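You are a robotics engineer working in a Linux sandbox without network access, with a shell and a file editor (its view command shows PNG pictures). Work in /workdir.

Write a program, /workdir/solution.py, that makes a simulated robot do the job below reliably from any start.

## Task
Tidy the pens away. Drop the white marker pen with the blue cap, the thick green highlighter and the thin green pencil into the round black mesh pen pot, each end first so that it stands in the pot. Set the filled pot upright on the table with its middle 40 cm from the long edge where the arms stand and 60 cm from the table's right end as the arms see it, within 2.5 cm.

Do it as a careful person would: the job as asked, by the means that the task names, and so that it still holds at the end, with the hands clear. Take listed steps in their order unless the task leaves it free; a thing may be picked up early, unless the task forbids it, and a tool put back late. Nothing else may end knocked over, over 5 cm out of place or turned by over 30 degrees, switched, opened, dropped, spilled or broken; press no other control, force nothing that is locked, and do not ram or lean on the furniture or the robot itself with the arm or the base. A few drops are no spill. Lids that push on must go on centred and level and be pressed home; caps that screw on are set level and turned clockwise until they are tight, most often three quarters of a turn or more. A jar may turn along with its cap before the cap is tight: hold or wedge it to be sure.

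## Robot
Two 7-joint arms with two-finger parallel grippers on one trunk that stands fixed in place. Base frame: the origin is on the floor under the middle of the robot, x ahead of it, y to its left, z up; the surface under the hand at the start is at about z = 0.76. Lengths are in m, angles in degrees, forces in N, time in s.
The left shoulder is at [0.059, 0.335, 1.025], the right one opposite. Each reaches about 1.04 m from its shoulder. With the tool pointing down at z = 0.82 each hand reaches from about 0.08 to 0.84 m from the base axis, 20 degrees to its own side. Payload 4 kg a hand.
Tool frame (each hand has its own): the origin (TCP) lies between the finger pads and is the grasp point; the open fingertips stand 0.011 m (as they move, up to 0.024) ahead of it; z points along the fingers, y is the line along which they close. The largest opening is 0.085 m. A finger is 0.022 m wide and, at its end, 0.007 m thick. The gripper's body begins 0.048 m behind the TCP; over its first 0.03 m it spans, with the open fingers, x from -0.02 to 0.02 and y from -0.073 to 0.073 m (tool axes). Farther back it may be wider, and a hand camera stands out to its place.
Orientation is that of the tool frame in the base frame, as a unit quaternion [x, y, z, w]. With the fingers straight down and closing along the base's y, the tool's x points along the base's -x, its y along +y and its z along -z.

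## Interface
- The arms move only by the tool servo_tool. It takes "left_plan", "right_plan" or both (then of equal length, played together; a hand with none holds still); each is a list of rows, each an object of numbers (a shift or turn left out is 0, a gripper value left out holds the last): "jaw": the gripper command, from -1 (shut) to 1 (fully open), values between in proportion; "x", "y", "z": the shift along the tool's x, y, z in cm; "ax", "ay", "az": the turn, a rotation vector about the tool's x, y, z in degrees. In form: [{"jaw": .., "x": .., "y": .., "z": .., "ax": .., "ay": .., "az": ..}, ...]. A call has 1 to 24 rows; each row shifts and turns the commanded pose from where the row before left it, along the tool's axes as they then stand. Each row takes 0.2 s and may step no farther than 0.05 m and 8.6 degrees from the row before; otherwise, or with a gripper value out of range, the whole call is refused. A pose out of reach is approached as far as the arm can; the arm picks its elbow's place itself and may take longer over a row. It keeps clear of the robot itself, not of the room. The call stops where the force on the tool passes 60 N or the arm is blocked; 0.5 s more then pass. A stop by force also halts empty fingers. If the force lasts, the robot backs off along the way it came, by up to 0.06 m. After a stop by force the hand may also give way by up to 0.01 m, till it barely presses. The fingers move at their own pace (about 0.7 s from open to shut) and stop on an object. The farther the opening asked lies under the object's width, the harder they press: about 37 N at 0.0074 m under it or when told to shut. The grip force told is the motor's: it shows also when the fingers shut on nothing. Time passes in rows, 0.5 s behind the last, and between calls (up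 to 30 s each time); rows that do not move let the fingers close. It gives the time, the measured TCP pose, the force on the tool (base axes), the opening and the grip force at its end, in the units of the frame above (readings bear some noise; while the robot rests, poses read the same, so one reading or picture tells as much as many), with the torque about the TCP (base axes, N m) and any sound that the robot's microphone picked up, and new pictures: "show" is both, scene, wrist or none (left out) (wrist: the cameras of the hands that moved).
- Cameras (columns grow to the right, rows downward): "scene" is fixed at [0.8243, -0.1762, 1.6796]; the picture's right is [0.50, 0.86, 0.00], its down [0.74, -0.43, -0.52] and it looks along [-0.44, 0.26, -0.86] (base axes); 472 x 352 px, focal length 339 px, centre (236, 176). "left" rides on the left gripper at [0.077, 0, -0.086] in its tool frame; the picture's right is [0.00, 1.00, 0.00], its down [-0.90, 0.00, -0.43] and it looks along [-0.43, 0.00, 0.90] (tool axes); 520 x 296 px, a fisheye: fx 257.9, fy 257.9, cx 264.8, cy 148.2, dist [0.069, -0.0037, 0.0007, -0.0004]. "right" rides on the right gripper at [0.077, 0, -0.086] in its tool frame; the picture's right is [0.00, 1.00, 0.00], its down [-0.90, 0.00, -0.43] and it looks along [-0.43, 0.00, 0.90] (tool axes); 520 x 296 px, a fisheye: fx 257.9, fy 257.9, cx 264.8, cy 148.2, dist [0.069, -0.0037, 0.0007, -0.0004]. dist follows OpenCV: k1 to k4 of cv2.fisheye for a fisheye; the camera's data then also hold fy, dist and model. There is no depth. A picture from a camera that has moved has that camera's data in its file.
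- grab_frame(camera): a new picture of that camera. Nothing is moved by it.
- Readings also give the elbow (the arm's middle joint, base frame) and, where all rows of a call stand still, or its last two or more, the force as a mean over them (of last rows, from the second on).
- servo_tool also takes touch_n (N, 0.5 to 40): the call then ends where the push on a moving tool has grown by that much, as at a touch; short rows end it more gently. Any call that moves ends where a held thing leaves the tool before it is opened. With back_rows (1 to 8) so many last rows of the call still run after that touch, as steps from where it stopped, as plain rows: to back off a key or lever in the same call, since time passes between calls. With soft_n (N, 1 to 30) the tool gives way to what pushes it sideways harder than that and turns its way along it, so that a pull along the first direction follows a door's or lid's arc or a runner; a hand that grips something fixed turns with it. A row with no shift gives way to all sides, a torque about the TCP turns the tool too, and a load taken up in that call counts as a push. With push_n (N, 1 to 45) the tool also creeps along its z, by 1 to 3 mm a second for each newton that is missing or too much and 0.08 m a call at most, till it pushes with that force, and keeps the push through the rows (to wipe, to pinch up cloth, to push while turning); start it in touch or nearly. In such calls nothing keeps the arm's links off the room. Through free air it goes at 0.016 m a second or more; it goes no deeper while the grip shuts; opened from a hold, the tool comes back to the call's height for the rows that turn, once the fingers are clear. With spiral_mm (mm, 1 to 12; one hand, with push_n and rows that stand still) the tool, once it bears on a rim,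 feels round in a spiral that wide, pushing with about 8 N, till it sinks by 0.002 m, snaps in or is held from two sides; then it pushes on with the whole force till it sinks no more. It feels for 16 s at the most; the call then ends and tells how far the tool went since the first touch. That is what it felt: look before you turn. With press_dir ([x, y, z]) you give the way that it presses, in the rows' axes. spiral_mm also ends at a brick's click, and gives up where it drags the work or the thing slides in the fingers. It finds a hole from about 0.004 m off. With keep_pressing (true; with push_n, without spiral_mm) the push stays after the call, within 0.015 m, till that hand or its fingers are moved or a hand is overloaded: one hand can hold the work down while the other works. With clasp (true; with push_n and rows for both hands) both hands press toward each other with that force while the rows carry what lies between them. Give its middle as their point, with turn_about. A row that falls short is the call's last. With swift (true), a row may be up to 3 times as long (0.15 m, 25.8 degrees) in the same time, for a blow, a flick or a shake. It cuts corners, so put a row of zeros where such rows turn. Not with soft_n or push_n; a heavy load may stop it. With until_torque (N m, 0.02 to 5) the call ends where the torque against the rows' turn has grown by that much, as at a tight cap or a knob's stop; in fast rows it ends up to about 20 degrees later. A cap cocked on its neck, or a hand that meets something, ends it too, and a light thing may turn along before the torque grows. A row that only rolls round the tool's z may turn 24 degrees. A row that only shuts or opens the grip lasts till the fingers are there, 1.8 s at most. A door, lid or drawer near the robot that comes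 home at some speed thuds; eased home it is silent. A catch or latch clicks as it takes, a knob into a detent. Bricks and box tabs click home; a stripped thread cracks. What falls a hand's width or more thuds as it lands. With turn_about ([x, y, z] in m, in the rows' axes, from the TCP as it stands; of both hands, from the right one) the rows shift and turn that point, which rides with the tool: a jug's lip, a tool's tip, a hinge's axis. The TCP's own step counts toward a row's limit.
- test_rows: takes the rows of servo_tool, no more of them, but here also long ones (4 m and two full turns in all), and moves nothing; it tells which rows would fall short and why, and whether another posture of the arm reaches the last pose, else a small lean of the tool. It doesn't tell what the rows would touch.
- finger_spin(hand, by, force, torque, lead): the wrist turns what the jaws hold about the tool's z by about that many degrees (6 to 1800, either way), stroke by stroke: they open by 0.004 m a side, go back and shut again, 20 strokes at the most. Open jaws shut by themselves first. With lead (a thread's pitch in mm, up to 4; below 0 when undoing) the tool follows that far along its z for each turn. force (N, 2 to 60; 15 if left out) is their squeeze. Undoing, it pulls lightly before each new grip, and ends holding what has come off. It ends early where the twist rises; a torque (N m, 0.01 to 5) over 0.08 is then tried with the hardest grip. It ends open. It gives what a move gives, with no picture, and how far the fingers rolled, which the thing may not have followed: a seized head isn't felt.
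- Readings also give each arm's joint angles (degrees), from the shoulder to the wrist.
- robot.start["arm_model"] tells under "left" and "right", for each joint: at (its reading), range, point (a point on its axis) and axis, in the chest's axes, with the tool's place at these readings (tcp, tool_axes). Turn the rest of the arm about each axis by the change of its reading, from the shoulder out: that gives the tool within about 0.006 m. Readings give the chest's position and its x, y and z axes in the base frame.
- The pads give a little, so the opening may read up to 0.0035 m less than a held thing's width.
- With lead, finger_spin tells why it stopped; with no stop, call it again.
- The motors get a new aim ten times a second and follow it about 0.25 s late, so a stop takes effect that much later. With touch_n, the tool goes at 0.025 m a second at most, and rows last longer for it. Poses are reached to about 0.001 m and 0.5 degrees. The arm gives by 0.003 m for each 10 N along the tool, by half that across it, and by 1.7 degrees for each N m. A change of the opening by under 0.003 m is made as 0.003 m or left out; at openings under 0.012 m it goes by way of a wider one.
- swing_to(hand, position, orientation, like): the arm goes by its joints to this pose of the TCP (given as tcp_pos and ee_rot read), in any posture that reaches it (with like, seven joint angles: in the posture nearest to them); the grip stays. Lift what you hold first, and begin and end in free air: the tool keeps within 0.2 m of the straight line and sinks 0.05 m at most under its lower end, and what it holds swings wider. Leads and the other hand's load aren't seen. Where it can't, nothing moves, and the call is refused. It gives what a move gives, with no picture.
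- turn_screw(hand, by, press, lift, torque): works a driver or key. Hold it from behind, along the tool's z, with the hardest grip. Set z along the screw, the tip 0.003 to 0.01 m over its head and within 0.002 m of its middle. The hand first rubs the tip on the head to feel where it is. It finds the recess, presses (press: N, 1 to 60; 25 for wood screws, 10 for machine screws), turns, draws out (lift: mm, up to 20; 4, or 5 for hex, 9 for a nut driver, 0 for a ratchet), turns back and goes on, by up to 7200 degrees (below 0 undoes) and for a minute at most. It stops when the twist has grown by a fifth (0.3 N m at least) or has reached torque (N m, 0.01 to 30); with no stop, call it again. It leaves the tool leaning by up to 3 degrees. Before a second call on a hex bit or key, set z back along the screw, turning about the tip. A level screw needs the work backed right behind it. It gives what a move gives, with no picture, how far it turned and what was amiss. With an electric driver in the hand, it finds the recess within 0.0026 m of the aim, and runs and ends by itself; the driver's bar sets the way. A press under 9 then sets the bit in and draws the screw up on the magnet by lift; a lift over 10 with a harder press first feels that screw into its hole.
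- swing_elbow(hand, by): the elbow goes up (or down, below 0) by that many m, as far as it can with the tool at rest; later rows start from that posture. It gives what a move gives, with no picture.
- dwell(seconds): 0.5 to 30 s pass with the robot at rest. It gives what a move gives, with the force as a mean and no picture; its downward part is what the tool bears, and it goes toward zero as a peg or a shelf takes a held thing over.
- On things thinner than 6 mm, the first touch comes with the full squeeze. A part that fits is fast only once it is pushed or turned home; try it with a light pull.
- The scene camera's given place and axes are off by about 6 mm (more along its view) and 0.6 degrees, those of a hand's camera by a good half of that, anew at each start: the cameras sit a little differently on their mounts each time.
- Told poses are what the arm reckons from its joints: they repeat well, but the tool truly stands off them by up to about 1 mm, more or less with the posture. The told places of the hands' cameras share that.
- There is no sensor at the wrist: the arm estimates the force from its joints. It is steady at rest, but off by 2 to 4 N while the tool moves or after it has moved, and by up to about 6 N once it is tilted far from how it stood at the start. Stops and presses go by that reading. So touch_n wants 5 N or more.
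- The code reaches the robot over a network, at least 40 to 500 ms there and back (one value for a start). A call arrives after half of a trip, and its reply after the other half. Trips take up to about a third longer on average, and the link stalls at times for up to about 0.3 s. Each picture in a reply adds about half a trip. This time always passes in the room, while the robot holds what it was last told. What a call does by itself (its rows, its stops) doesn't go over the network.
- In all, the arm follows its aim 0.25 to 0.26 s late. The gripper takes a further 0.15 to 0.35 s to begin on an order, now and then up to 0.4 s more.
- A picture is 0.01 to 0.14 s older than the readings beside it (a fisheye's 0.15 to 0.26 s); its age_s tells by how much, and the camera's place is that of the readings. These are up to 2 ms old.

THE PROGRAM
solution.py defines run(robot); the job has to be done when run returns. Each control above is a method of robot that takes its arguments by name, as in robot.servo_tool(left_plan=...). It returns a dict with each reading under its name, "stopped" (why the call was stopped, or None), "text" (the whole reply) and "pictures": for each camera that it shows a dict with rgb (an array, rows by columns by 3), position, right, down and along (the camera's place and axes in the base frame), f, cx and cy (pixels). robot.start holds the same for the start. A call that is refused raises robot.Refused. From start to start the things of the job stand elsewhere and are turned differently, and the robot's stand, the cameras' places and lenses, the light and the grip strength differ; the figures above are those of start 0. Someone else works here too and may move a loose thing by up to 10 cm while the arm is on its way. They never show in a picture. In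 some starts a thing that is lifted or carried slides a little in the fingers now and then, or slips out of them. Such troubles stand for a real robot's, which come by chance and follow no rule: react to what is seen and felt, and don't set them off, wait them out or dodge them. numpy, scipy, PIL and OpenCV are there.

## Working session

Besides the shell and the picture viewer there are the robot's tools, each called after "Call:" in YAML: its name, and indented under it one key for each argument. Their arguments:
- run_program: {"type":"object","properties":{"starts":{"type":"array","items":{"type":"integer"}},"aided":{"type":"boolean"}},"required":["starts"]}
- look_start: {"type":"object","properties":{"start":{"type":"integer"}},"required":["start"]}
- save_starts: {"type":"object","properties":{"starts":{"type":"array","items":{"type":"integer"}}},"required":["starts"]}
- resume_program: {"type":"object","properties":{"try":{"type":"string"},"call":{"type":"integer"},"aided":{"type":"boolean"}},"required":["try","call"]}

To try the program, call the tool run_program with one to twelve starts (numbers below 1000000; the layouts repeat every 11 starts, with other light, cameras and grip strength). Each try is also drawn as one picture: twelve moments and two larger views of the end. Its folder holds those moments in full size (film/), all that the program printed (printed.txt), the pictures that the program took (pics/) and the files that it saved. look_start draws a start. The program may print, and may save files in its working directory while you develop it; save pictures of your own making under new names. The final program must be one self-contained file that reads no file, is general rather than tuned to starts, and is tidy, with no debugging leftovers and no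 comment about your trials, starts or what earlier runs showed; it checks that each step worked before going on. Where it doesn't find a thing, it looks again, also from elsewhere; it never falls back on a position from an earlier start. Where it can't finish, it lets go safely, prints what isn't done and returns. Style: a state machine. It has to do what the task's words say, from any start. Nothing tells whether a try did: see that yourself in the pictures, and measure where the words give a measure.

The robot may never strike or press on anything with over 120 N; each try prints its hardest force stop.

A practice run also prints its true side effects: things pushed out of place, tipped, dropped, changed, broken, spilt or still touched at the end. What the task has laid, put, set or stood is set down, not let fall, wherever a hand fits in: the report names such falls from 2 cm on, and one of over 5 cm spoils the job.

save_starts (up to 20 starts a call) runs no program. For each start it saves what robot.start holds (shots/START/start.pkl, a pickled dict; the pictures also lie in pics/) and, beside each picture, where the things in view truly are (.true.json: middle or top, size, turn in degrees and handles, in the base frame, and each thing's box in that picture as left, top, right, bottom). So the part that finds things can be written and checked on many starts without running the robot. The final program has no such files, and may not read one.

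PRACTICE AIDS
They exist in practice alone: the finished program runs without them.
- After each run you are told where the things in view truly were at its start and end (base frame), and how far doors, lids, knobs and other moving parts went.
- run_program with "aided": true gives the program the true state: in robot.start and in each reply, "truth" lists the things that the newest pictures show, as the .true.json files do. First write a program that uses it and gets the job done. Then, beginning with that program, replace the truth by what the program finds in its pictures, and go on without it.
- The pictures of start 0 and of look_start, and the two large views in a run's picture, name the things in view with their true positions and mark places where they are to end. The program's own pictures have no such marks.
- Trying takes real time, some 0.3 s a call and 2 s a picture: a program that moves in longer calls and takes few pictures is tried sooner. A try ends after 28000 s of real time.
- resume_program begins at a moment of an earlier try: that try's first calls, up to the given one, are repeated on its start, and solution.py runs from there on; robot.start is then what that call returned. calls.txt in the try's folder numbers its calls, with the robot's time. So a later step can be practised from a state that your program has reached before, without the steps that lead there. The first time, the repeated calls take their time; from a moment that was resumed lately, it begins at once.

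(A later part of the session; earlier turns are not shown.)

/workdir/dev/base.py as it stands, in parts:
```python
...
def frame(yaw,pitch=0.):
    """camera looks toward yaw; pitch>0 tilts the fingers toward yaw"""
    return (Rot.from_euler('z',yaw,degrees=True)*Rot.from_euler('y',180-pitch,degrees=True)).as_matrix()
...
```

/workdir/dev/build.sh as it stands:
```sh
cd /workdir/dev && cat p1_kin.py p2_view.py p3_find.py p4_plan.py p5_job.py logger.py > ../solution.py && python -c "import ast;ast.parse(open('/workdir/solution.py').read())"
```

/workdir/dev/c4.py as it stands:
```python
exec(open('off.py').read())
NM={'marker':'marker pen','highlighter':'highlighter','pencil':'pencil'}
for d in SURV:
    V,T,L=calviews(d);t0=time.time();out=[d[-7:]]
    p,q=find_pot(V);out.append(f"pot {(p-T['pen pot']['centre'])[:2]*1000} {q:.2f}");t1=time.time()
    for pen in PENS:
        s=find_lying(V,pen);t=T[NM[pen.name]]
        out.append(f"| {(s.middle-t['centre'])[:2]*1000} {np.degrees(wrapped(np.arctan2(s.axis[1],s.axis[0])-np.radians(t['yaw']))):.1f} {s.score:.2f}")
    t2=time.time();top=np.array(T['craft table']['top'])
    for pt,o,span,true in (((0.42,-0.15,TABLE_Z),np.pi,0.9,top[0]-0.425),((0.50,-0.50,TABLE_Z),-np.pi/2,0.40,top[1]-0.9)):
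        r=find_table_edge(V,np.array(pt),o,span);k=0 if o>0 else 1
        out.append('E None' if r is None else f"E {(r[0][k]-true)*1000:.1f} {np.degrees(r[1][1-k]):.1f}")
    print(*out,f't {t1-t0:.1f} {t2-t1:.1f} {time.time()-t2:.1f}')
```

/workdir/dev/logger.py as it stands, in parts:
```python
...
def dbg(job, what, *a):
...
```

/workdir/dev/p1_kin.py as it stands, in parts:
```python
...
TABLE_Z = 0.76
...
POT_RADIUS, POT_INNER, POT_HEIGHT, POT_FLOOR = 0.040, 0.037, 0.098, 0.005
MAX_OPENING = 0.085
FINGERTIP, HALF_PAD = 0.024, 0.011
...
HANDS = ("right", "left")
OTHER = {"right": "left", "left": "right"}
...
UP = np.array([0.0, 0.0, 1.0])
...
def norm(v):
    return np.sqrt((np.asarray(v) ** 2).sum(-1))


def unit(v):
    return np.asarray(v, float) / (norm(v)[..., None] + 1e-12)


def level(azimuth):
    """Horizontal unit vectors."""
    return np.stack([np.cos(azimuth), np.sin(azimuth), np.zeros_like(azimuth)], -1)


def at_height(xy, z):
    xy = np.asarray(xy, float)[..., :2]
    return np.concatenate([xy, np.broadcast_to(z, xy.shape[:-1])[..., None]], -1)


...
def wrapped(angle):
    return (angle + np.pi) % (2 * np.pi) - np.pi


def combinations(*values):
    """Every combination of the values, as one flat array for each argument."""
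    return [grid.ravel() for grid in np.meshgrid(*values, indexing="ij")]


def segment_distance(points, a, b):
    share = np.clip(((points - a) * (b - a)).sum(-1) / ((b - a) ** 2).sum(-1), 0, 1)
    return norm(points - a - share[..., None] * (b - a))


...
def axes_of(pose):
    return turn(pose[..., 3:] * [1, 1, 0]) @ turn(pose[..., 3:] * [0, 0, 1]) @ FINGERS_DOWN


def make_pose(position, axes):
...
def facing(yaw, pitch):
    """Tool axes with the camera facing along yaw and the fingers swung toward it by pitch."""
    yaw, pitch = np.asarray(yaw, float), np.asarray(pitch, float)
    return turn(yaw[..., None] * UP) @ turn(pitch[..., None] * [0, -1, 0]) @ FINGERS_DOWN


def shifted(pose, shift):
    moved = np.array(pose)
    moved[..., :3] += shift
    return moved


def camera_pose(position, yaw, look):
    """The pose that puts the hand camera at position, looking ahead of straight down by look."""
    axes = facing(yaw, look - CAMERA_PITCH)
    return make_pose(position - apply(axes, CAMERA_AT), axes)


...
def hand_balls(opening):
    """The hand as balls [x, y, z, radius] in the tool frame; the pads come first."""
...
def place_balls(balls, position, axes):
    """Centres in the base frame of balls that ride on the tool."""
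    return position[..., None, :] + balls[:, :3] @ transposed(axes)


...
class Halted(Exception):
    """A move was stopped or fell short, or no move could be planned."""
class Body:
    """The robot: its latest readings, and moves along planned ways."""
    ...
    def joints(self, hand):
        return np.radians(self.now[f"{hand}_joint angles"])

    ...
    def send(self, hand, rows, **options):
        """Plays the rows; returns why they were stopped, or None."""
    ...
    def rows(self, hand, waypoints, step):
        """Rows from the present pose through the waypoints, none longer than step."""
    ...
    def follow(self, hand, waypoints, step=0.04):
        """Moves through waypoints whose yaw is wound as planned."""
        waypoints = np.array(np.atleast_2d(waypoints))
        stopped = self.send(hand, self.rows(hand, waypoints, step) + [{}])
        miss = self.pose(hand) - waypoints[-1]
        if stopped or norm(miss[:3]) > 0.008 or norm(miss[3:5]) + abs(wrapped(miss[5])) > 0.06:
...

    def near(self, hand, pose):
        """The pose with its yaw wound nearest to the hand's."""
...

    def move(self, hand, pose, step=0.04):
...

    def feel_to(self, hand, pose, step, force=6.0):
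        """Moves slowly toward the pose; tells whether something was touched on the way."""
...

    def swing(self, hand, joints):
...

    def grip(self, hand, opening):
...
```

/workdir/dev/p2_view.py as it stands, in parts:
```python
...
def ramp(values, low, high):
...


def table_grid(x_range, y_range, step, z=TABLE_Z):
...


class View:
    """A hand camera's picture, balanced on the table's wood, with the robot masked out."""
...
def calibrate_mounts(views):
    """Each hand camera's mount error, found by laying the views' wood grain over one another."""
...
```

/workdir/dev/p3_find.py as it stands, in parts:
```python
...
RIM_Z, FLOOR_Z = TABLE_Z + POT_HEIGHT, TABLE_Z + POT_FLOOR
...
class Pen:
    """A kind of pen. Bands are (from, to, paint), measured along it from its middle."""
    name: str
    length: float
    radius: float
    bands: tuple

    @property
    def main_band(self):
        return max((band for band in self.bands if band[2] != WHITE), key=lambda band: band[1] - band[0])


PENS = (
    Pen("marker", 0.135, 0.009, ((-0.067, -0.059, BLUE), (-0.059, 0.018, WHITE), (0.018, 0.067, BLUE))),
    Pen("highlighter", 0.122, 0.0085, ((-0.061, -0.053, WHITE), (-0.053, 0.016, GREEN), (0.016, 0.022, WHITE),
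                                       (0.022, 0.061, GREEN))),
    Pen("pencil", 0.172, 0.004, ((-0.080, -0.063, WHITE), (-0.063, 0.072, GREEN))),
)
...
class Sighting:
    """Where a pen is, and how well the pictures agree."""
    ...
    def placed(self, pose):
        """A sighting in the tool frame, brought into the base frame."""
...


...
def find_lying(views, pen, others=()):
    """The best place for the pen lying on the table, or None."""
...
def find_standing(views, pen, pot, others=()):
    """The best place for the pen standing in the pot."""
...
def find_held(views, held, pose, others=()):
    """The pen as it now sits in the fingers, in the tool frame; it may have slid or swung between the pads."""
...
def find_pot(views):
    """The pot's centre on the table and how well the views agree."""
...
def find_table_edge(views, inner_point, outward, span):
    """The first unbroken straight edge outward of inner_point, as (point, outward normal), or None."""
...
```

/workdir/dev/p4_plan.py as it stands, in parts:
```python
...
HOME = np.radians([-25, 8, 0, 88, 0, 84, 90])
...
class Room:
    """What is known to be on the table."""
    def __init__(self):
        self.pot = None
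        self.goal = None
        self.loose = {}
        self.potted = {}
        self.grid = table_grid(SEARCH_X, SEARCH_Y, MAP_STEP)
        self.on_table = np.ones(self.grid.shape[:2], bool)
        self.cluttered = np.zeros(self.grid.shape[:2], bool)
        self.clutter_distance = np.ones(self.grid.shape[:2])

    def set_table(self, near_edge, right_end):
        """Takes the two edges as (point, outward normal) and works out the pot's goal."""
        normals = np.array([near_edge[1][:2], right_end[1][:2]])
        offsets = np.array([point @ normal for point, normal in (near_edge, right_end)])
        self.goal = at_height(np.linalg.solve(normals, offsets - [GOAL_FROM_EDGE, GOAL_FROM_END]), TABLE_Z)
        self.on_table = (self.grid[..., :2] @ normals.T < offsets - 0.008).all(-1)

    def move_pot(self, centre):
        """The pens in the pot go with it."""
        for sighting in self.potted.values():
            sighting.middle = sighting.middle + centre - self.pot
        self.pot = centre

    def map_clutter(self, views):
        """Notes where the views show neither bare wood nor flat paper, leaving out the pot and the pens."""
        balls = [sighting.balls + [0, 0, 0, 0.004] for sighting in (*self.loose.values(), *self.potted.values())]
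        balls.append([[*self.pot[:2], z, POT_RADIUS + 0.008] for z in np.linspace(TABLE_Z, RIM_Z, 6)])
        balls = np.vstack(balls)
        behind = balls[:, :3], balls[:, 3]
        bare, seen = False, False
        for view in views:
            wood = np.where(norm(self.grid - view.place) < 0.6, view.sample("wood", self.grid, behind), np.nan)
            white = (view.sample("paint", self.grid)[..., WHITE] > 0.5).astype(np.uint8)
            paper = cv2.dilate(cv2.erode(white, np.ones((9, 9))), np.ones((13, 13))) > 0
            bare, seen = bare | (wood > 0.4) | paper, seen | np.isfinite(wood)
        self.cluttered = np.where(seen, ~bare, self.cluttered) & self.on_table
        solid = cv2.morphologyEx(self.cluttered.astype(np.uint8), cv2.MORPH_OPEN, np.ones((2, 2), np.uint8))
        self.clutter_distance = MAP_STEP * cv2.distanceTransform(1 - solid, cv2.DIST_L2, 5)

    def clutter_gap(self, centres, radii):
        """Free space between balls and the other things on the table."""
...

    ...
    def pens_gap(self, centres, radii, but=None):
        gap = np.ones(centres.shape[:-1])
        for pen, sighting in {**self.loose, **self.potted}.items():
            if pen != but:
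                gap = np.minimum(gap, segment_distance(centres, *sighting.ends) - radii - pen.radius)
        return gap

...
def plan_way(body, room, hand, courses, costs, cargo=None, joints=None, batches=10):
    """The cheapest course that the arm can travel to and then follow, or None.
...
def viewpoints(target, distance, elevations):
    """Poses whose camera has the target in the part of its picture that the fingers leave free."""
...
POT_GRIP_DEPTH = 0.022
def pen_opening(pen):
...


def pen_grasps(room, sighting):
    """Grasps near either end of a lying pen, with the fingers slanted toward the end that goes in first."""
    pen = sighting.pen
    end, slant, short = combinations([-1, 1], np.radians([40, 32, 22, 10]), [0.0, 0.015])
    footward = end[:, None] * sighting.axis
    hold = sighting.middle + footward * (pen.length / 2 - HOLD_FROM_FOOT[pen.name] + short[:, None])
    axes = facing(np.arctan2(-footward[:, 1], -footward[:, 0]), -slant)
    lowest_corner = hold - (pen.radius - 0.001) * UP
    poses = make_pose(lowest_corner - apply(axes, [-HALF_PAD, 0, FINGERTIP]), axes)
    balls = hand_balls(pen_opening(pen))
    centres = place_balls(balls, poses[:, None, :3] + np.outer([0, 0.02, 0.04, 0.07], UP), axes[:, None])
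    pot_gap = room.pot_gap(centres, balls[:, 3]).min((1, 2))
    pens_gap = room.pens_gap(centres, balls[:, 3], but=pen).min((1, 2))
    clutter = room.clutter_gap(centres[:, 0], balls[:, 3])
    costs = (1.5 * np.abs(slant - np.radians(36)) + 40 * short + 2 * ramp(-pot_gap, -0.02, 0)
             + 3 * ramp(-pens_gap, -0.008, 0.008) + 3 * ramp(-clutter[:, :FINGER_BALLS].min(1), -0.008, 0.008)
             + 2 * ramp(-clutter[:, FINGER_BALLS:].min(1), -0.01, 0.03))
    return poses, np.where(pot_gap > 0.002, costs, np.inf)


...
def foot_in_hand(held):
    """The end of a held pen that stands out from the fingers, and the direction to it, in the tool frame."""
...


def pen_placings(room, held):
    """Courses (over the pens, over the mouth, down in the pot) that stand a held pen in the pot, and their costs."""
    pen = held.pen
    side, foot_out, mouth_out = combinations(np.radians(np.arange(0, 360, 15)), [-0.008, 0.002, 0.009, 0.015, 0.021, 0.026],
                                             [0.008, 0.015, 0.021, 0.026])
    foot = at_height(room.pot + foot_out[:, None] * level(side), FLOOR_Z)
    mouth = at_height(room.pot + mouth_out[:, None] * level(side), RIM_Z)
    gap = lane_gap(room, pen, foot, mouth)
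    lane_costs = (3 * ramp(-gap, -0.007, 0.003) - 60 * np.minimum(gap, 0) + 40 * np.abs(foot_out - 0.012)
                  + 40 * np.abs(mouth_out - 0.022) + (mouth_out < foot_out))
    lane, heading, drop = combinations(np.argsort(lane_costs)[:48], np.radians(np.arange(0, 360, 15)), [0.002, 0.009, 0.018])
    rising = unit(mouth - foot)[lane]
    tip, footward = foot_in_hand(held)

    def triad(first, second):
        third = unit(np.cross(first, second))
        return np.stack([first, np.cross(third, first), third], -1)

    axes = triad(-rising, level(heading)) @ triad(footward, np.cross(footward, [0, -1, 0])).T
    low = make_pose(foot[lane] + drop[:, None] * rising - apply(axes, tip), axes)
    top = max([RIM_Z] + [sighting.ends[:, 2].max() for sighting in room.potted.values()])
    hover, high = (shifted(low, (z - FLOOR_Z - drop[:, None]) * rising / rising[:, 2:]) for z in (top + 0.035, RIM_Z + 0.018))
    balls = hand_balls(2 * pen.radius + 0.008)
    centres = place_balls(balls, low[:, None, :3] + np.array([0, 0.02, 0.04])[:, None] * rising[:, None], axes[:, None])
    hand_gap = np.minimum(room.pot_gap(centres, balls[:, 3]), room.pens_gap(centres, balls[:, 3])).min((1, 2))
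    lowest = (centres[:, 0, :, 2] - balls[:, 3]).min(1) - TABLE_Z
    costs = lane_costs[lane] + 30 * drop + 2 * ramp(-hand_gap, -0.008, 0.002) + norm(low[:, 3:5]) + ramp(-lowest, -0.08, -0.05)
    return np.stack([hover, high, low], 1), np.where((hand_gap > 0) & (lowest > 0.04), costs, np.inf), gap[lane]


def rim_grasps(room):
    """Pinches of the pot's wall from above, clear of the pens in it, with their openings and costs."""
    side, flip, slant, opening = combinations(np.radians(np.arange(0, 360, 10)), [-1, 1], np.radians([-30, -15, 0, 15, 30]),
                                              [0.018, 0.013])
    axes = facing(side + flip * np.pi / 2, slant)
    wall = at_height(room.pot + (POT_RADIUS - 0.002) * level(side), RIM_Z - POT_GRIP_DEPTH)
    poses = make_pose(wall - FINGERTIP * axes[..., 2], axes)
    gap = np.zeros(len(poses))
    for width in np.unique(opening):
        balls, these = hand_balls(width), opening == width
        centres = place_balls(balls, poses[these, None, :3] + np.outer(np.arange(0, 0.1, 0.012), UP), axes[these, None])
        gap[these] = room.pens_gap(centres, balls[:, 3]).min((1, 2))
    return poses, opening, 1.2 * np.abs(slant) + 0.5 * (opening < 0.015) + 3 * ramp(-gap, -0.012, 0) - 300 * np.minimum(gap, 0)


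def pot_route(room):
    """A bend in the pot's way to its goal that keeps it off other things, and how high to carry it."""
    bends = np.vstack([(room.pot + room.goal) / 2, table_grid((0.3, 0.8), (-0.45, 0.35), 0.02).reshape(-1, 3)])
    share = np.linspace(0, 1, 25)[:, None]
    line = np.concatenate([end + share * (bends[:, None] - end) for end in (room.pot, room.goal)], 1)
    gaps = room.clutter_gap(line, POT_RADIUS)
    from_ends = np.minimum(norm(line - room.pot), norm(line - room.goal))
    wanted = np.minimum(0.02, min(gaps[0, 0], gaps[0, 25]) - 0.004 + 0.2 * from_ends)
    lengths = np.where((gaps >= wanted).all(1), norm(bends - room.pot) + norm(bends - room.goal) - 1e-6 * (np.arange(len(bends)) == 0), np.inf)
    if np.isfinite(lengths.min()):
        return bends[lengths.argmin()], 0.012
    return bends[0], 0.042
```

```bash
cd /workdir/dev && cat > p5_job.py <<'EOF'


# ---------------------------------------------------------------- the job

# Camera place, yaw and look-ahead (degrees) of the pictures that cover the table.
SURVEY = {"right": (((0.38, -0.60, 1.16), -90, 12), ((0.50, -0.22, 1.16), -90, 0),
                    ((0.62, -0.12, 1.12), -170, 5), ((0.36, -0.10, 1.12), -25, 15)),
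          "left": (((0.45, 0.36, 1.16), 90, 0), ((0.52, 0.10, 1.16), 90, 0),
                   ((0.62, 0.10, 1.12), 170, 5), ((0.36, 0.14, 1.12), 25, 15))}
SURVEY_SHIFTS = np.array([[0, 0, 0], [0.05, -0.04, 0.03], [-0.02, 0.05, 0.05]])
SWING_Z = TABLE_Z + 0.32
OVER_PEN, OVER_POT = 0.16, 0.12
POT_SEEN, LYING_SEEN, UPRIGHT_SEEN = 0.35, 0.55, 0.32
GOAL_TOLERANCE = 0.012
MAX_VISITS = 14


def same_colour(pen, sightings):
    """The sightings of other pens that could be taken for this one."""
    return [sighting for sighting in sightings if sighting.pen != pen and sighting.pen.main_band[2] == pen.main_band[2]]


def in_hand(sighting, pose):
    """A lying pen as the fingers will hold it, in the tool frame."""
    axes = axes_of(pose) * [1, 0, 1]
    return Sighting(sighting.pen, (sighting.middle - pose[:3]) @ axes, unit(sighting.axis @ axes))


class Job:
    """The state machine. Each state is a method that returns the next state, or None at the end."""

    def __init__(self, robot):
        self.robot, self.body, self.room = robot, Body(robot), Room()
        self.mounts = dict.fromkeys(HANDS, np.zeros(6))
        self.visits = Counter()
        self.worker = HANDS[0]
        self.way = None  # the worker's planned course
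        self.pen = None  # the pen in work
        self.held = None  # that pen in the tool frame, while it is held
        self.lifted_from = None  # the worker's pose when it took what it holds
        self.setbacks = 0  # since it took that
        self.pot_held = False
        self.pot_target = None
        self.pot_opening = None

    def run(self):
        state = self.survey
        while state:
            self.visits[state.__name__] += 1
            if self.visits[state.__name__] > MAX_VISITS:
                state = self.give_up
            dbg(self, state.__name__)
            try:
                state = state()
            except (Halted, self.robot.Refused) as trouble:
                print(f"{state.__name__}: {trouble}")
                state = None if state == self.give_up else self.recover

    # ------------------------------------------------------------ moves and looks that the states share

    def rise(self, hand, height, step=0.03):
        pose = self.body.pose(hand)
        if pose[2] < height:
            self.body.send(hand, self.body.rows(hand, shifted(pose, (height - pose[2]) * UP), step))

    def open_hand(self, hand):
        if self.body.opening(hand) < MAX_OPENING - 0.005:
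            self.body.grip(hand, MAX_OPENING)

    def go_home(self, *hands):
        for hand in hands:
            if np.abs(self.body.joints(hand) - HOME).max() > 0.1:
                self.rise(hand, SWING_Z)
                self.body.swing(hand, HOME)
            self.open_hand(hand)

    def travel(self, hand, courses, costs, cargo=None):
        """Brings the hand to the start of the best course that it can follow."""
        way = plan_way(self.body, self.room, hand, courses, costs, cargo)
        if way is None:
            raise Halted(f"no way found for the {hand} hand")
        self.body.follow(hand, way.travel, 0.04 if cargo is None else 0.025)
        return way

    def look(self, hand):
        picture = self.robot.grab_frame(camera=hand)["pictures"][hand]
        robot_balls = [np.concatenate(parts) for parts in zip(*map(self.body.balls, HANDS))]
        return View(picture, hand, robot_balls, self.mounts[hand])

    def watch(self, hand, target, distance, earlier):
        """A picture of the target from a free viewpoint, crosswise to the earlier views."""
        self.open_hand(hand)
        poses, places = viewpoints(target, distance, (35, 50))
        centres, radii = self.body.balls(OTHER[hand])
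        clear = (segment_distance(centres, places[:, None], target) - radii).min(1)
        costs = 3 * ramp(-clear, -0.06, -0.01) + norm(poses[:, 3:5])
        for view in earlier:
            costs += 3 * (unit((target - places)[:, :2]) @ unit((target - view.place)[:2])) ** 4
        self.travel(hand, poses[:, None], costs)
        return self.look(hand)

    def update_pot(self, views):
        """Finds the pot anew; tells how far it is from where it was."""
        centre, score = find_pot(views)
        dbg(self, "pot", centre, score)
        if score < POT_SEEN:
            raise Halted("the pot is not in sight")
        return self.room.move_pot(centre)

    def study_pot(self, hands, pens):
        """Finds the pot and how these pens stand in it; the hands look in turn until all of them are seen."""
        room, views = self.room, []
        for hand in hands:
            views.append(self.watch(hand, room.pot + 0.09 * UP, 0.28, views))
            self.update_pot(views)
            if len(views) > 1:
                room.potted = {}
                for pen in pens:
                    sighting = find_standing(views, pen, room.pot, room.potted.values())
                    dbg(self, "standing", sighting)
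                    if sighting.score > UPRIGHT_SEEN:
                        room.potted[pen] = sighting
                if len(room.potted) == len(pens):
                    return True
        return False

    def holds_pen(self):
        return self.held is not None and -0.005 < self.body.opening(self.worker) - 2 * self.pen.radius < 0.004

    def update_held(self, views):
        """Finds anew how the pen sits in the fingers."""
        pose = self.body.pose(self.worker)
        held = find_held(views, self.held, pose, same_colour(self.pen, self.room.pens))
        dbg(self, "held", held.placed(pose))
        if held.score < UPRIGHT_SEEN or not self.holds_pen():
            raise Halted(f"the {self.pen.name} is not seen in the fingers")
        self.held = held

    def lower_onto_table(self):
        """Lowers what the worker holds to the height that it was lifted from, by touch."""
        pose = self.body.pose(self.worker)
        self.body.feel_to(self.worker, shifted(pose, (self.lifted_from[2] - 0.002 - pose[2]) * UP), 0.002)
        dbg(self, "set", round(1000 * (self.body.pose(self.worker)[2] - self.lifted_from[2]), 1), self.body.now[f"{self.worker}_contact_force"])

    def let_go(self):
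        """Opens the worker's fingers a little and lifts them straight up."""
        self.body.grip(self.worker, self.pot_opening if self.pot_held else min(MAX_OPENING, self.body.opening(self.worker) + 0.012))
        self.held, self.pot_held = None, False
        self.rise(self.worker, RIM_Z + OVER_POT, 0.012)

    # ------------------------------------------------------------ states: finding everything

    def survey(self):
        """Looks over the whole table, from other places each time."""
        room, views = self.room, []
        shift = SURVEY_SHIFTS[(self.visits["survey"] - 1) % len(SURVEY_SHIFTS)]
        self.go_home(self.worker, OTHER[self.worker])
        for hand in HANDS:
            for place, yaw, look in SURVEY[hand]:
                poses = camera_pose(place + shift, np.radians(yaw + np.array([0, -20, 20])), np.radians([look] * 3))
                self.travel(hand, poses[:, None], np.array([0.0, 2.0, 2.0]))
                views.append(self.look(hand))
            self.go_home(hand)
        if room.goal is None:
            self.mounts = calibrate_mounts(views)
            edges = (find_table_edge(views, np.array([0.42, -0.15, TABLE_Z]), np.pi, 0.9),
                     find_table_edge(views, np.array([0.50, -0.50, TABLE_Z]), -np.pi / 2, 0.4))
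            if None in edges:
                raise Halted("the table's edges are not in sight")
            room.set_table(*edges)
            dbg(self, "goal", np.round(room.goal[:2], 3))
        self.update_pot(views)
        room.loose = {}
        for pen in PENS:
            sighting = find_lying(views, pen, same_colour(pen, room.pens))
            dbg(self, "lying", sighting)
            if sighting and sighting.score > LYING_SEEN:
                room.loose[pen] = sighting
                room.potted.pop(pen, None)
        room.map_clutter(views)
        return self.choose_step if len(room.loose) == len(PENS) else self.inspect_pot

    def inspect_pot(self):
        """Checks where the pot is, and that it holds every pen that isn't on the table."""
        pens = [pen for pen in PENS if pen not in self.room.loose]
        return self.choose_step if self.study_pot([OTHER[self.worker], self.worker] * 2, pens) else self.survey

    def choose_step(self):
        self.go_home(self.worker, OTHER[self.worker])
        self.pen = next((pen for pen in PENS if pen in self.room.loose), None)
        self.pot_target = self.room.goal
        if self.pen:
            return self.reach_for_pen
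        if norm(self.room.pot - self.room.goal) > GOAL_TOLERANCE:
            return self.reach_for_pot
        print("Done: the three pens stand in the pot, and the pot is on its spot.")
        return None

    # ------------------------------------------------------------ states: one pen

    def reach_for_pen(self):
        """Picks the hand and the end that serve both the grasp and the placing, and goes over the pen."""
        body, room, sighting = self.body, self.room, self.room.loose[self.pen]
        grasps, costs, ends = pen_grasps(room, sighting)
        courses = np.stack([shifted(grasps, OVER_PEN * UP), grasps, shifted(grasps, OVER_PEN * UP)], 1)
        options = []
        for hand in HANDS:
            for end in (-1, 1):
                way = plan_way(body, room, hand, courses, np.where(ends == end, costs, np.inf))
                if way:
                    held = in_hand(sighting, grasps[way.index])
                    onward = plan_way(body, room, hand, *pen_placings(room, held), held.balls, way.joints, batches=4)
                    options += [(way.cost + onward.cost, way)] if onward else []
        dbg(self, "options", " ".join("%s%d:%.1f" % (way.hand[0], way.index, cost) for cost, way in options))
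        if not options:
            print(f"No room to take the {self.pen.name} and stand it in the pot; moving the pot first.")
            self.pot_target = parking_spot(room)
            return self.reach_for_pot
        self.way = min(options, key=lambda option: option[0])[1]
        self.worker = self.way.hand
        body.follow(self.worker, self.way.travel)
        return self.grasp_pen

    def grasp_pen(self):
        """Comes down in stages, looking again at each, and shuts the fingers on the pen."""
        body, room, hand, pen = self.body, self.room, self.worker, self.pen
        grasp = self.way.course[1]
        for height in (0.07, 0.02, 0.02):
            view = self.look(hand)
            sighting = find_lying([view], pen, same_colour(pen, room.pens))
            dbg(self, "lying", sighting)
            if sighting is None or sighting.score < LYING_SEEN:
                raise Halted(f"the {pen.name} is no longer where it was")
            room.loose[pen] = sighting
            centre, score = find_pot([view])
            if score > POT_SEEN and norm(centre - room.pot) > 0.015:
                raise Halted("the pot has moved")
            planned, grasp = grasp, body.near(hand, pen_grasps(room, sighting)[0][self.way.index])
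            if norm(grasp[:3] - planned[:3]) > 0.012 or abs(wrapped(grasp[5] - planned[5])) > 0.12:
                print(f"The {pen.name} has moved.")
                return self.choose_step
            if body.opening(hand) > pen_opening(pen) + 0.005:
                body.grip(hand, pen_opening(pen))
            body.move(hand, shifted(grasp, height * UP), 0.02)
        body.feel_to(hand, grasp, 0.003)
        dbg(self, "down", np.round(1000 * (body.pose(hand) - grasp)[:3], 1))
        if body.pose(hand)[2] > grasp[2] + 0.7 * pen.radius:
            raise Halted(f"something is in the way at the {pen.name}")
        body.grip(hand, 0.0)
        dbg(self, "grip", body.opening(hand), body.now[f"{hand}_contact_force"])
        self.lifted_from, self.setbacks = body.pose(hand), 0
        self.held = in_hand(room.loose.pop(pen), self.lifted_from)
        if not self.holds_pen():
            raise Halted(f"the fingers missed the {pen.name}")
        body.move(hand, shifted(self.lifted_from, OVER_PEN * UP), 0.015)
        return self.carry_pen

    def carry_pen(self):
        """Turns the pen upright on the way and hangs it over the pot."""
        self.go_home(OTHER[self.worker])
        self.update_held([self.look(self.worker)])
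        self.travel(self.worker, *pen_placings(self.room, self.held), self.held.balls)
        return self.aim_pen

    def aim_pen(self):
        """Measures the held pen and the pot with both cameras, and lines the pen up with a free lane."""
        room, hand = self.room, self.worker
        own = self.look(hand)
        views = [own, self.watch(OTHER[hand], room.pot + 0.14 * UP, 0.32, [own])]
        self.update_held(views)
        if self.update_pot(views) > 0.008:
            print("The pot has moved.")
            if room.potted and not self.study_pot([OTHER[hand]] * 3, list(room.potted)):
                raise Halted("a pen is no longer seen in the pot")
            return self.carry_pen
        self.way = self.travel(hand, *pen_placings(room, self.held), self.held.balls)
        return self.insert_pen

    def insert_pen(self):
        """Checks the aim at the pot's mouth, lowers the pen by touch and lets it go."""
        body, room, hand = self.body, self.room, self.worker
        hover, high, low = self.way.course
        aim = foot_of(self.held, high) - room.pot
        body.move(hand, high, 0.015)
        views = [self.look(hand), self.look(OTHER[hand])]
        self.update_held(views)
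        self.update_pot(views)
        slip = foot_of(self.held, high) - room.pot - aim
        dbg(self, "slip", np.round(1000 * slip, 1))
        if norm(slip[:2]) < 0.005 and abs(slip[2]) < 0.008:
            touched = body.feel_to(hand, low, 0.005)
            dbg(self, "inserted", touched, np.round(1000 * (body.pose(hand) - body.near(hand, low))[:3], 1))
        if body.pose(hand)[2] > low[2] + 0.02:
            body.move(hand, hover, 0.015)
            return self.aim_pen
        body.grip(hand, 2 * self.pen.radius + 0.010)
        pose = body.pose(hand)
        room.potted[self.pen], self.held = self.held.placed(pose), None
        away = shifted(pose, -0.06 * axes_of(pose)[:, 2])
        body.follow(hand, [away, shifted(away, 0.09 * UP)], 0.015)
        return self.inspect_pot

    # ------------------------------------------------------------ states: the pot

    def reach_for_pot(self):
        body, room = self.body, self.room
        grasps, openings, costs = rim_grasps(room)
        shifts = [OVER_POT * UP, 0 * UP, *pot_route(room, self.pot_target), self.pot_target - room.pot + OVER_POT * UP]
        courses = np.stack([shifted(grasps, shift) for shift in shifts], 1)
        ways = [way for way in (plan_way(body, room, hand, courses, costs) for hand in HANDS) if way]
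        if not ways:
            raise Halted("no grasp found for the pot")
        self.way = min(ways, key=lambda way: way.cost)
        dbg(self, "rim", self.way.hand, self.way.index, round(costs[self.way.index], 2), round(costs.min(), 2), round(self.way.cost, 2))
        self.worker, self.pot_opening = self.way.hand, openings[self.way.index]
        body.follow(self.worker, self.way.travel)
        return self.grasp_pot

    def grasp_pot(self):
        """Comes down on the rim, looking again on the way, and pinches the wall."""
        body, room, hand = self.body, self.room, self.worker
        from_pot = shifted(self.way.course[1], -room.pot)
        if self.update_pot([self.look(hand)]) > 0.006:
            print("The pot has moved.")
            return self.inspect_pot
        body.grip(hand, self.pot_opening)
        body.move(hand, shifted(from_pot, room.pot + (POT_GRIP_DEPTH + 0.015) * UP), 0.01)
        if self.update_pot([self.look(hand)]) > 0.006:
            raise Halted("the pot has moved")
        grasp = shifted(from_pot, room.pot)
        body.feel_to(hand, grasp, 0.004)
        if body.pose(hand)[2] > grasp[2] + POT_GRIP_DEPTH / 2:
            room.blocked_rim.append(unit(from_pot[:2]))
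            raise Halted("something is in the way at the pot's rim")
        body.grip(hand, 0.0)
        dbg(self, "grip", body.opening(hand), body.now[f"{hand}_contact_force"])
        self.pot_held, self.lifted_from = True, body.pose(hand)
        if not 0.001 < body.opening(hand) < 0.012:
            raise Halted("the fingers missed the pot's wall")
        return self.carry_pot

    def carry_pot(self):
        """Carries the pot low over the table and sets it down; again, if it is then seen off its target."""
        body, room, hand = self.body, self.room, self.worker
        for _ in range(3):
            self.update_pot([self.look(hand)])
            if norm(room.pot - self.pot_target) < 0.004:
                break
            start = body.pose(hand)
            for shift in pot_route(room, self.pot_target):
                body.move(hand, shifted(start, shift), 0.010)
            self.lower_onto_table()
            room.move_pot(self.pot_target)
        self.let_go()
        return self.inspect_pot

    # ------------------------------------------------------------ states: trouble

    def recover(self):
        """After a stop, a miss or a slip: tries on once with a pen that is still held, else frees the hand."""
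        self.setbacks += 1
        if self.holds_pen() and self.setbacks == 1:
            self.rise(self.worker, RIM_Z + 0.19)
            return self.carry_pen
        self.free_hand()
        return self.survey

    def free_hand(self):
        """Sets the pot down where it is, or lays the pen back where it was, and lifts the hand clear."""
        hand = self.worker
        if self.holds_pen() and self.setbacks < 4:
            self.rise(hand, RIM_Z + 0.19)
            self.go_home(OTHER[hand])
            course = np.array([[shifted(self.lifted_from, OVER_PEN * UP), self.lifted_from]])
            self.travel(hand, course, np.zeros(1), self.held.balls)
            self.body.feel_to(hand, self.lifted_from, 0.005)
        elif self.pot_held:
            self.lower_onto_table()
        self.let_go()

    def give_up(self):
        room = self.room
        for pen in PENS:
            if pen not in room.potted:
                print(f"Not done: the {pen.name} was not seen standing in the pot.")
        if room.goal is None or room.pot is None or norm(room.pot - room.goal) > GOAL_TOLERANCE:
            print("Not done: the pot is not on its spot.")
        self.free_hand()
        self.go_home(self.worker, OTHER[self.worker])


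def run(robot):
    Job(robot).run()
EOF
python - <<'EOF'
p='/workdir/dev/p4_plan.py';s=open(p).read()
s=s.replace('''        self.potted = {}
        self.grid''','''        self.potted = {}
        self.blocked_rim = []
        self.grid''')
s=s.replace('''    def set_table(self''','''    @property
    def pens(self):
        return [*self.loose.values(), *self.potted.values()]

    def set_table(self''')
s=s.replace('''        """The pens in the pot go with it."""
        for sighting in self.potted.values():
            sighting.middle = sighting.middle + centre - self.pot
        self.pot = centre
''','''        """Notes the pot's new place, with the pens in it; tells how far it moved."""
        shift = centre - (centre if self.pot is None else self.pot)
        for sighting in self.potted.values():
            sighting.middle = sighting.middle + shift
        self.pot = centre
        return norm(shift)
''')
s=s.replace("for sighting in (*self.loose.values(), *self.potted.values())]","for sighting in self.pens]")
s=s.replace('''        for pen, sighting in {**self.loose, **self.potted}.items():
            if pen != but:
                gap = np.minimum(gap, segment_distance(centres, *sighting.ends) - radii - pen.radius)''','''        for sighting in self.pens:
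            if sighting.pen != but:
                gap = np.minimum(gap, segment_distance(centres, *sighting.ends) - radii - sighting.pen.radius)''')
s=s.replace('''"""Grasps near either end of a lying pen, with the fingers slanted toward the end that goes in first."""''','''"""Grasps of a lying pen with the fingers slanted toward the end that goes in first, their costs, and that end."""''')
s=s.replace("return poses, np.where(pot_gap > 0.002, costs, np.inf)","return poses, np.where(pot_gap > 0.002, costs, np.inf), end")
s=s.replace('''def pen_placings(room, held):''','''def foot_of(held, pose):
    return pose[:3] + axes_of(pose) @ foot_in_hand(held)[0]


def pen_placings(room, held):''')
s=s.replace('''                  + 40 * np.abs(mouth_out - 0.022) + (mouth_out < foot_out))
''','''                  + 40 * np.abs(mouth_out - 0.022) + (mouth_out < foot_out))
    for sighting in room.potted.values():  # keep the pens together, so that one side of the rim stays free
        lane_costs += 15 * norm(mouth[:, :2] - sighting.middle[:2])
''')
s=s.replace("np.where((hand_gap > 0) & (lowest > 0.04), costs, np.inf), gap[lane]","np.where((hand_gap > 0) & (lowest > 0.04), costs, np.inf)")
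a=s.index('def rim_grasps')
s=s[:a]+'''def rim_grasps(room):
    """Pinches of the pot's wall from above, clear of the pens in it, with their openings and costs."""
    side, flip, slant, opening = combinations(np.radians(np.arange(0, 360, 10)), [-1, 1], np.radians([-30, -15, 0, 15, 30]),
                                              [0.018, 0.014])
    axes = facing(side + flip * np.pi / 2, slant)
    pinch = at_height(room.pot + (POT_RADIUS - 0.002) * level(side), RIM_Z - POT_GRIP_DEPTH / 2)
    poses = make_pose(pinch - (FINGERTIP - POT_GRIP_DEPTH / 2) * axes[..., 2], axes)
    gap = np.zeros(len(poses))
    for width in np.unique(opening):
        balls, these = hand_balls(width), opening == width
        centres = place_balls(balls, poses[these, None, :3] + np.outer(np.arange(0, 0.1, 0.012), UP), axes[these, None])
        gap[these] = room.pens_gap(centres, balls[:, 3]).min((1, 2))
    costs = 1.5 * np.abs(slant) + 0.5 * (opening < 0.015) + 3 * ramp(-gap, -0.010, 0) - 300 * np.minimum(gap, 0)
    for direction in room.blocked_rim:
        costs += 4 * (level(side)[:, :2] @ direction > 0.85)
    return poses, opening, costs


def ground_gap(room, centres):
    """Free space round the pot if it stood at these places."""
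    gap = room.clutter_gap(centres, POT_RADIUS)
    for sighting in room.loose.values():
        gap = np.minimum(gap, segment_distance(centres, *sighting.ends) - POT_RADIUS - sighting.pen.radius)
    return gap


def pot_route(room, target):
    """Shifts of the pot (up, to a bend, over the target) that keep it off other things; low if there is a free way."""
    bends = np.vstack([(room.pot + target) / 2, table_grid((0.3, 0.8), (-0.45, 0.35), 0.02).reshape(-1, 3)])
    share = np.linspace(0, 1, 25)[:, None]
    line = np.concatenate([end + share * (bends[:, None] - end) for end in (room.pot, target)], 1)
    gaps = ground_gap(room, line)
    from_ends = np.minimum(norm(line - room.pot), norm(line - target))
    free = (gaps >= np.minimum(0.02, min(gaps[0, 0], gaps[0, 25]) - 0.004 + 0.2 * from_ends)).all(1)
    lengths = np.where(free, norm(bends - room.pot) + norm(bends - target), np.inf)
    bend = bends[0] if free[0] or not free.any() else bends[lengths.argmin()]
    lift = (0.012 if free.any() else 0.042) * UP
    return [lift, bend - room.pot + lift, target - room.pot + lift]


def parking_spot(room):
    """A free place for the pot in the middle of the arms' reach, away from the loose pens."""
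    spots = table_grid((0.40, 0.62), (-0.2, 0.2), 0.02).reshape(-1, 3)
    from_pens = np.min([segment_distance(spots, *sighting.ends) for sighting in room.loose.values()], 0)
    merit = np.minimum(from_pens, 0.18) + 3 * np.minimum(ground_gap(room, spots), 0.03) - 0.2 * norm(spots - room.pot)
    return spots[np.where(np.minimum(norm(spots - room.pot), norm(spots - room.goal)) > 0.06, merit, -np.inf).argmax()]
'''
open(p,'w').write(s)
EOF
bash build.sh; python c4.py | cut -c1-130
```

```text
start14 pot [-0.6 -0.6] 0.59 | [-1.  -1.9] -0.5 0.89 | [0.5 0.3] -0.3 0.90 | [0.2 1.2] 0.4 0.87 E -0.1 0.0 E 1.3 -0.5 t 0.2 0.9 1.
_start3 pot [0.1 0.1] 0.59 | [-0.7 -1.6] -0.8 0.90 | [ 1.1 -0.1] -1.5 0.91 | [0.6 1.2] 0.5 0.88 E 1.2 0.0 E 1.5 0.0 t 0.2 0.9 1.2
_start0 pot [ 0.5 -0. ] 0.67 | [-2.   1.3] 0.2 0.89 | [ 2. -1.] -0.3 0.91 | [0.1 0. ] 0.2 0.84 E -0.0 0.0 E 0.3 0.0 t 0.1 0.8 1.2
_start1 pot [0.9 1.1] 0.64 | [2.2 1.7] -0.0 0.92 | [ 0.4 -0.3] 0.2 0.93 | [ 0.9 -0.5] 0.5 0.87 E 2.3 0.0 E 1.4 0.0 t 0.2 0.8 1.2
start10 pot [0.2 0.6] 0.68 | [0.8 0.6] -0.0 0.91 | [ 0.8 -1.5] -0.7 0.90 | [-0.8 -0.3] 0.1 0.80 E 1.1 0.0 E 0.8 0.0 t 0.2 0.8 1.2
_start2 pot [ 0.2 -0.7] 0.69 | [-3.4  0.5] -0.2 0.94 | [ 0.9 -0.6] -0.1 0.89 | [-0.3  1.6] 0.0 0.90 E -0.0 0.0 E 1.2 0.5 t 0.2 0.8
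_start4 pot [-0.6 -0.7] 0.64 | [-0.9 -1.4] -1.1 0.87 | [0.  1.4] -0.5 0.90 | [-0.4 -0.5] 0.3 0.84 E -0.3 0.0 E -1.3 0.0 t 0.2 0.8 
_start5 pot [ 0.  -0.5] 0.70 | [ 1.4 -1.9] 0.3 0.92 | [ 2.4 -2.2] 0.1 0.91 | [ 0.7 -0.6] -0.5 0.84 E 1.7 0.0 E 0.8 0.0 t 0.1 0.8 1
_start6 pot [ 0.7 -0.2] 0.67 | [-1.1 -1.9] 0.1 0.93 | [ 1.8 -2. ] 1.0 0.89 | [ 0.9 -1. ] -0.2 0.82 E 1.1 0.0 E 0.7 0.0 t 0.1 0.8 1
_start7 pot [-1.   0.2] 0.64 | [-1.9  1.5] 0.0 0.89 | [ 0. -1.] -0.4 0.91 | [-1.7  2.4] -0.9 0.78 E -3.1 0.0 E 1.0 0.0 t 0.2 0.9 1
_start8 pot [0.7 0.7] 0.71 | [-2.  -1.6] 0.4 0.92 | [-0.1  0.5] 2.0 0.87 | [1.  0.4] -0.2 0.83 E 1.4 0.0 E 1.9 0.0 t 0.2 0.9 1.3
_start9 pot [-0.9 -0.7] 0.71 | [-0.5 -0.6] -1.2 0.93 | [-0.8 -0.4] 0.2 0.92 | [-0.6 -0.1] 0.4 0.86 E -0.3 0.0 E -0.9 0.5 t 0.2 0.8
```

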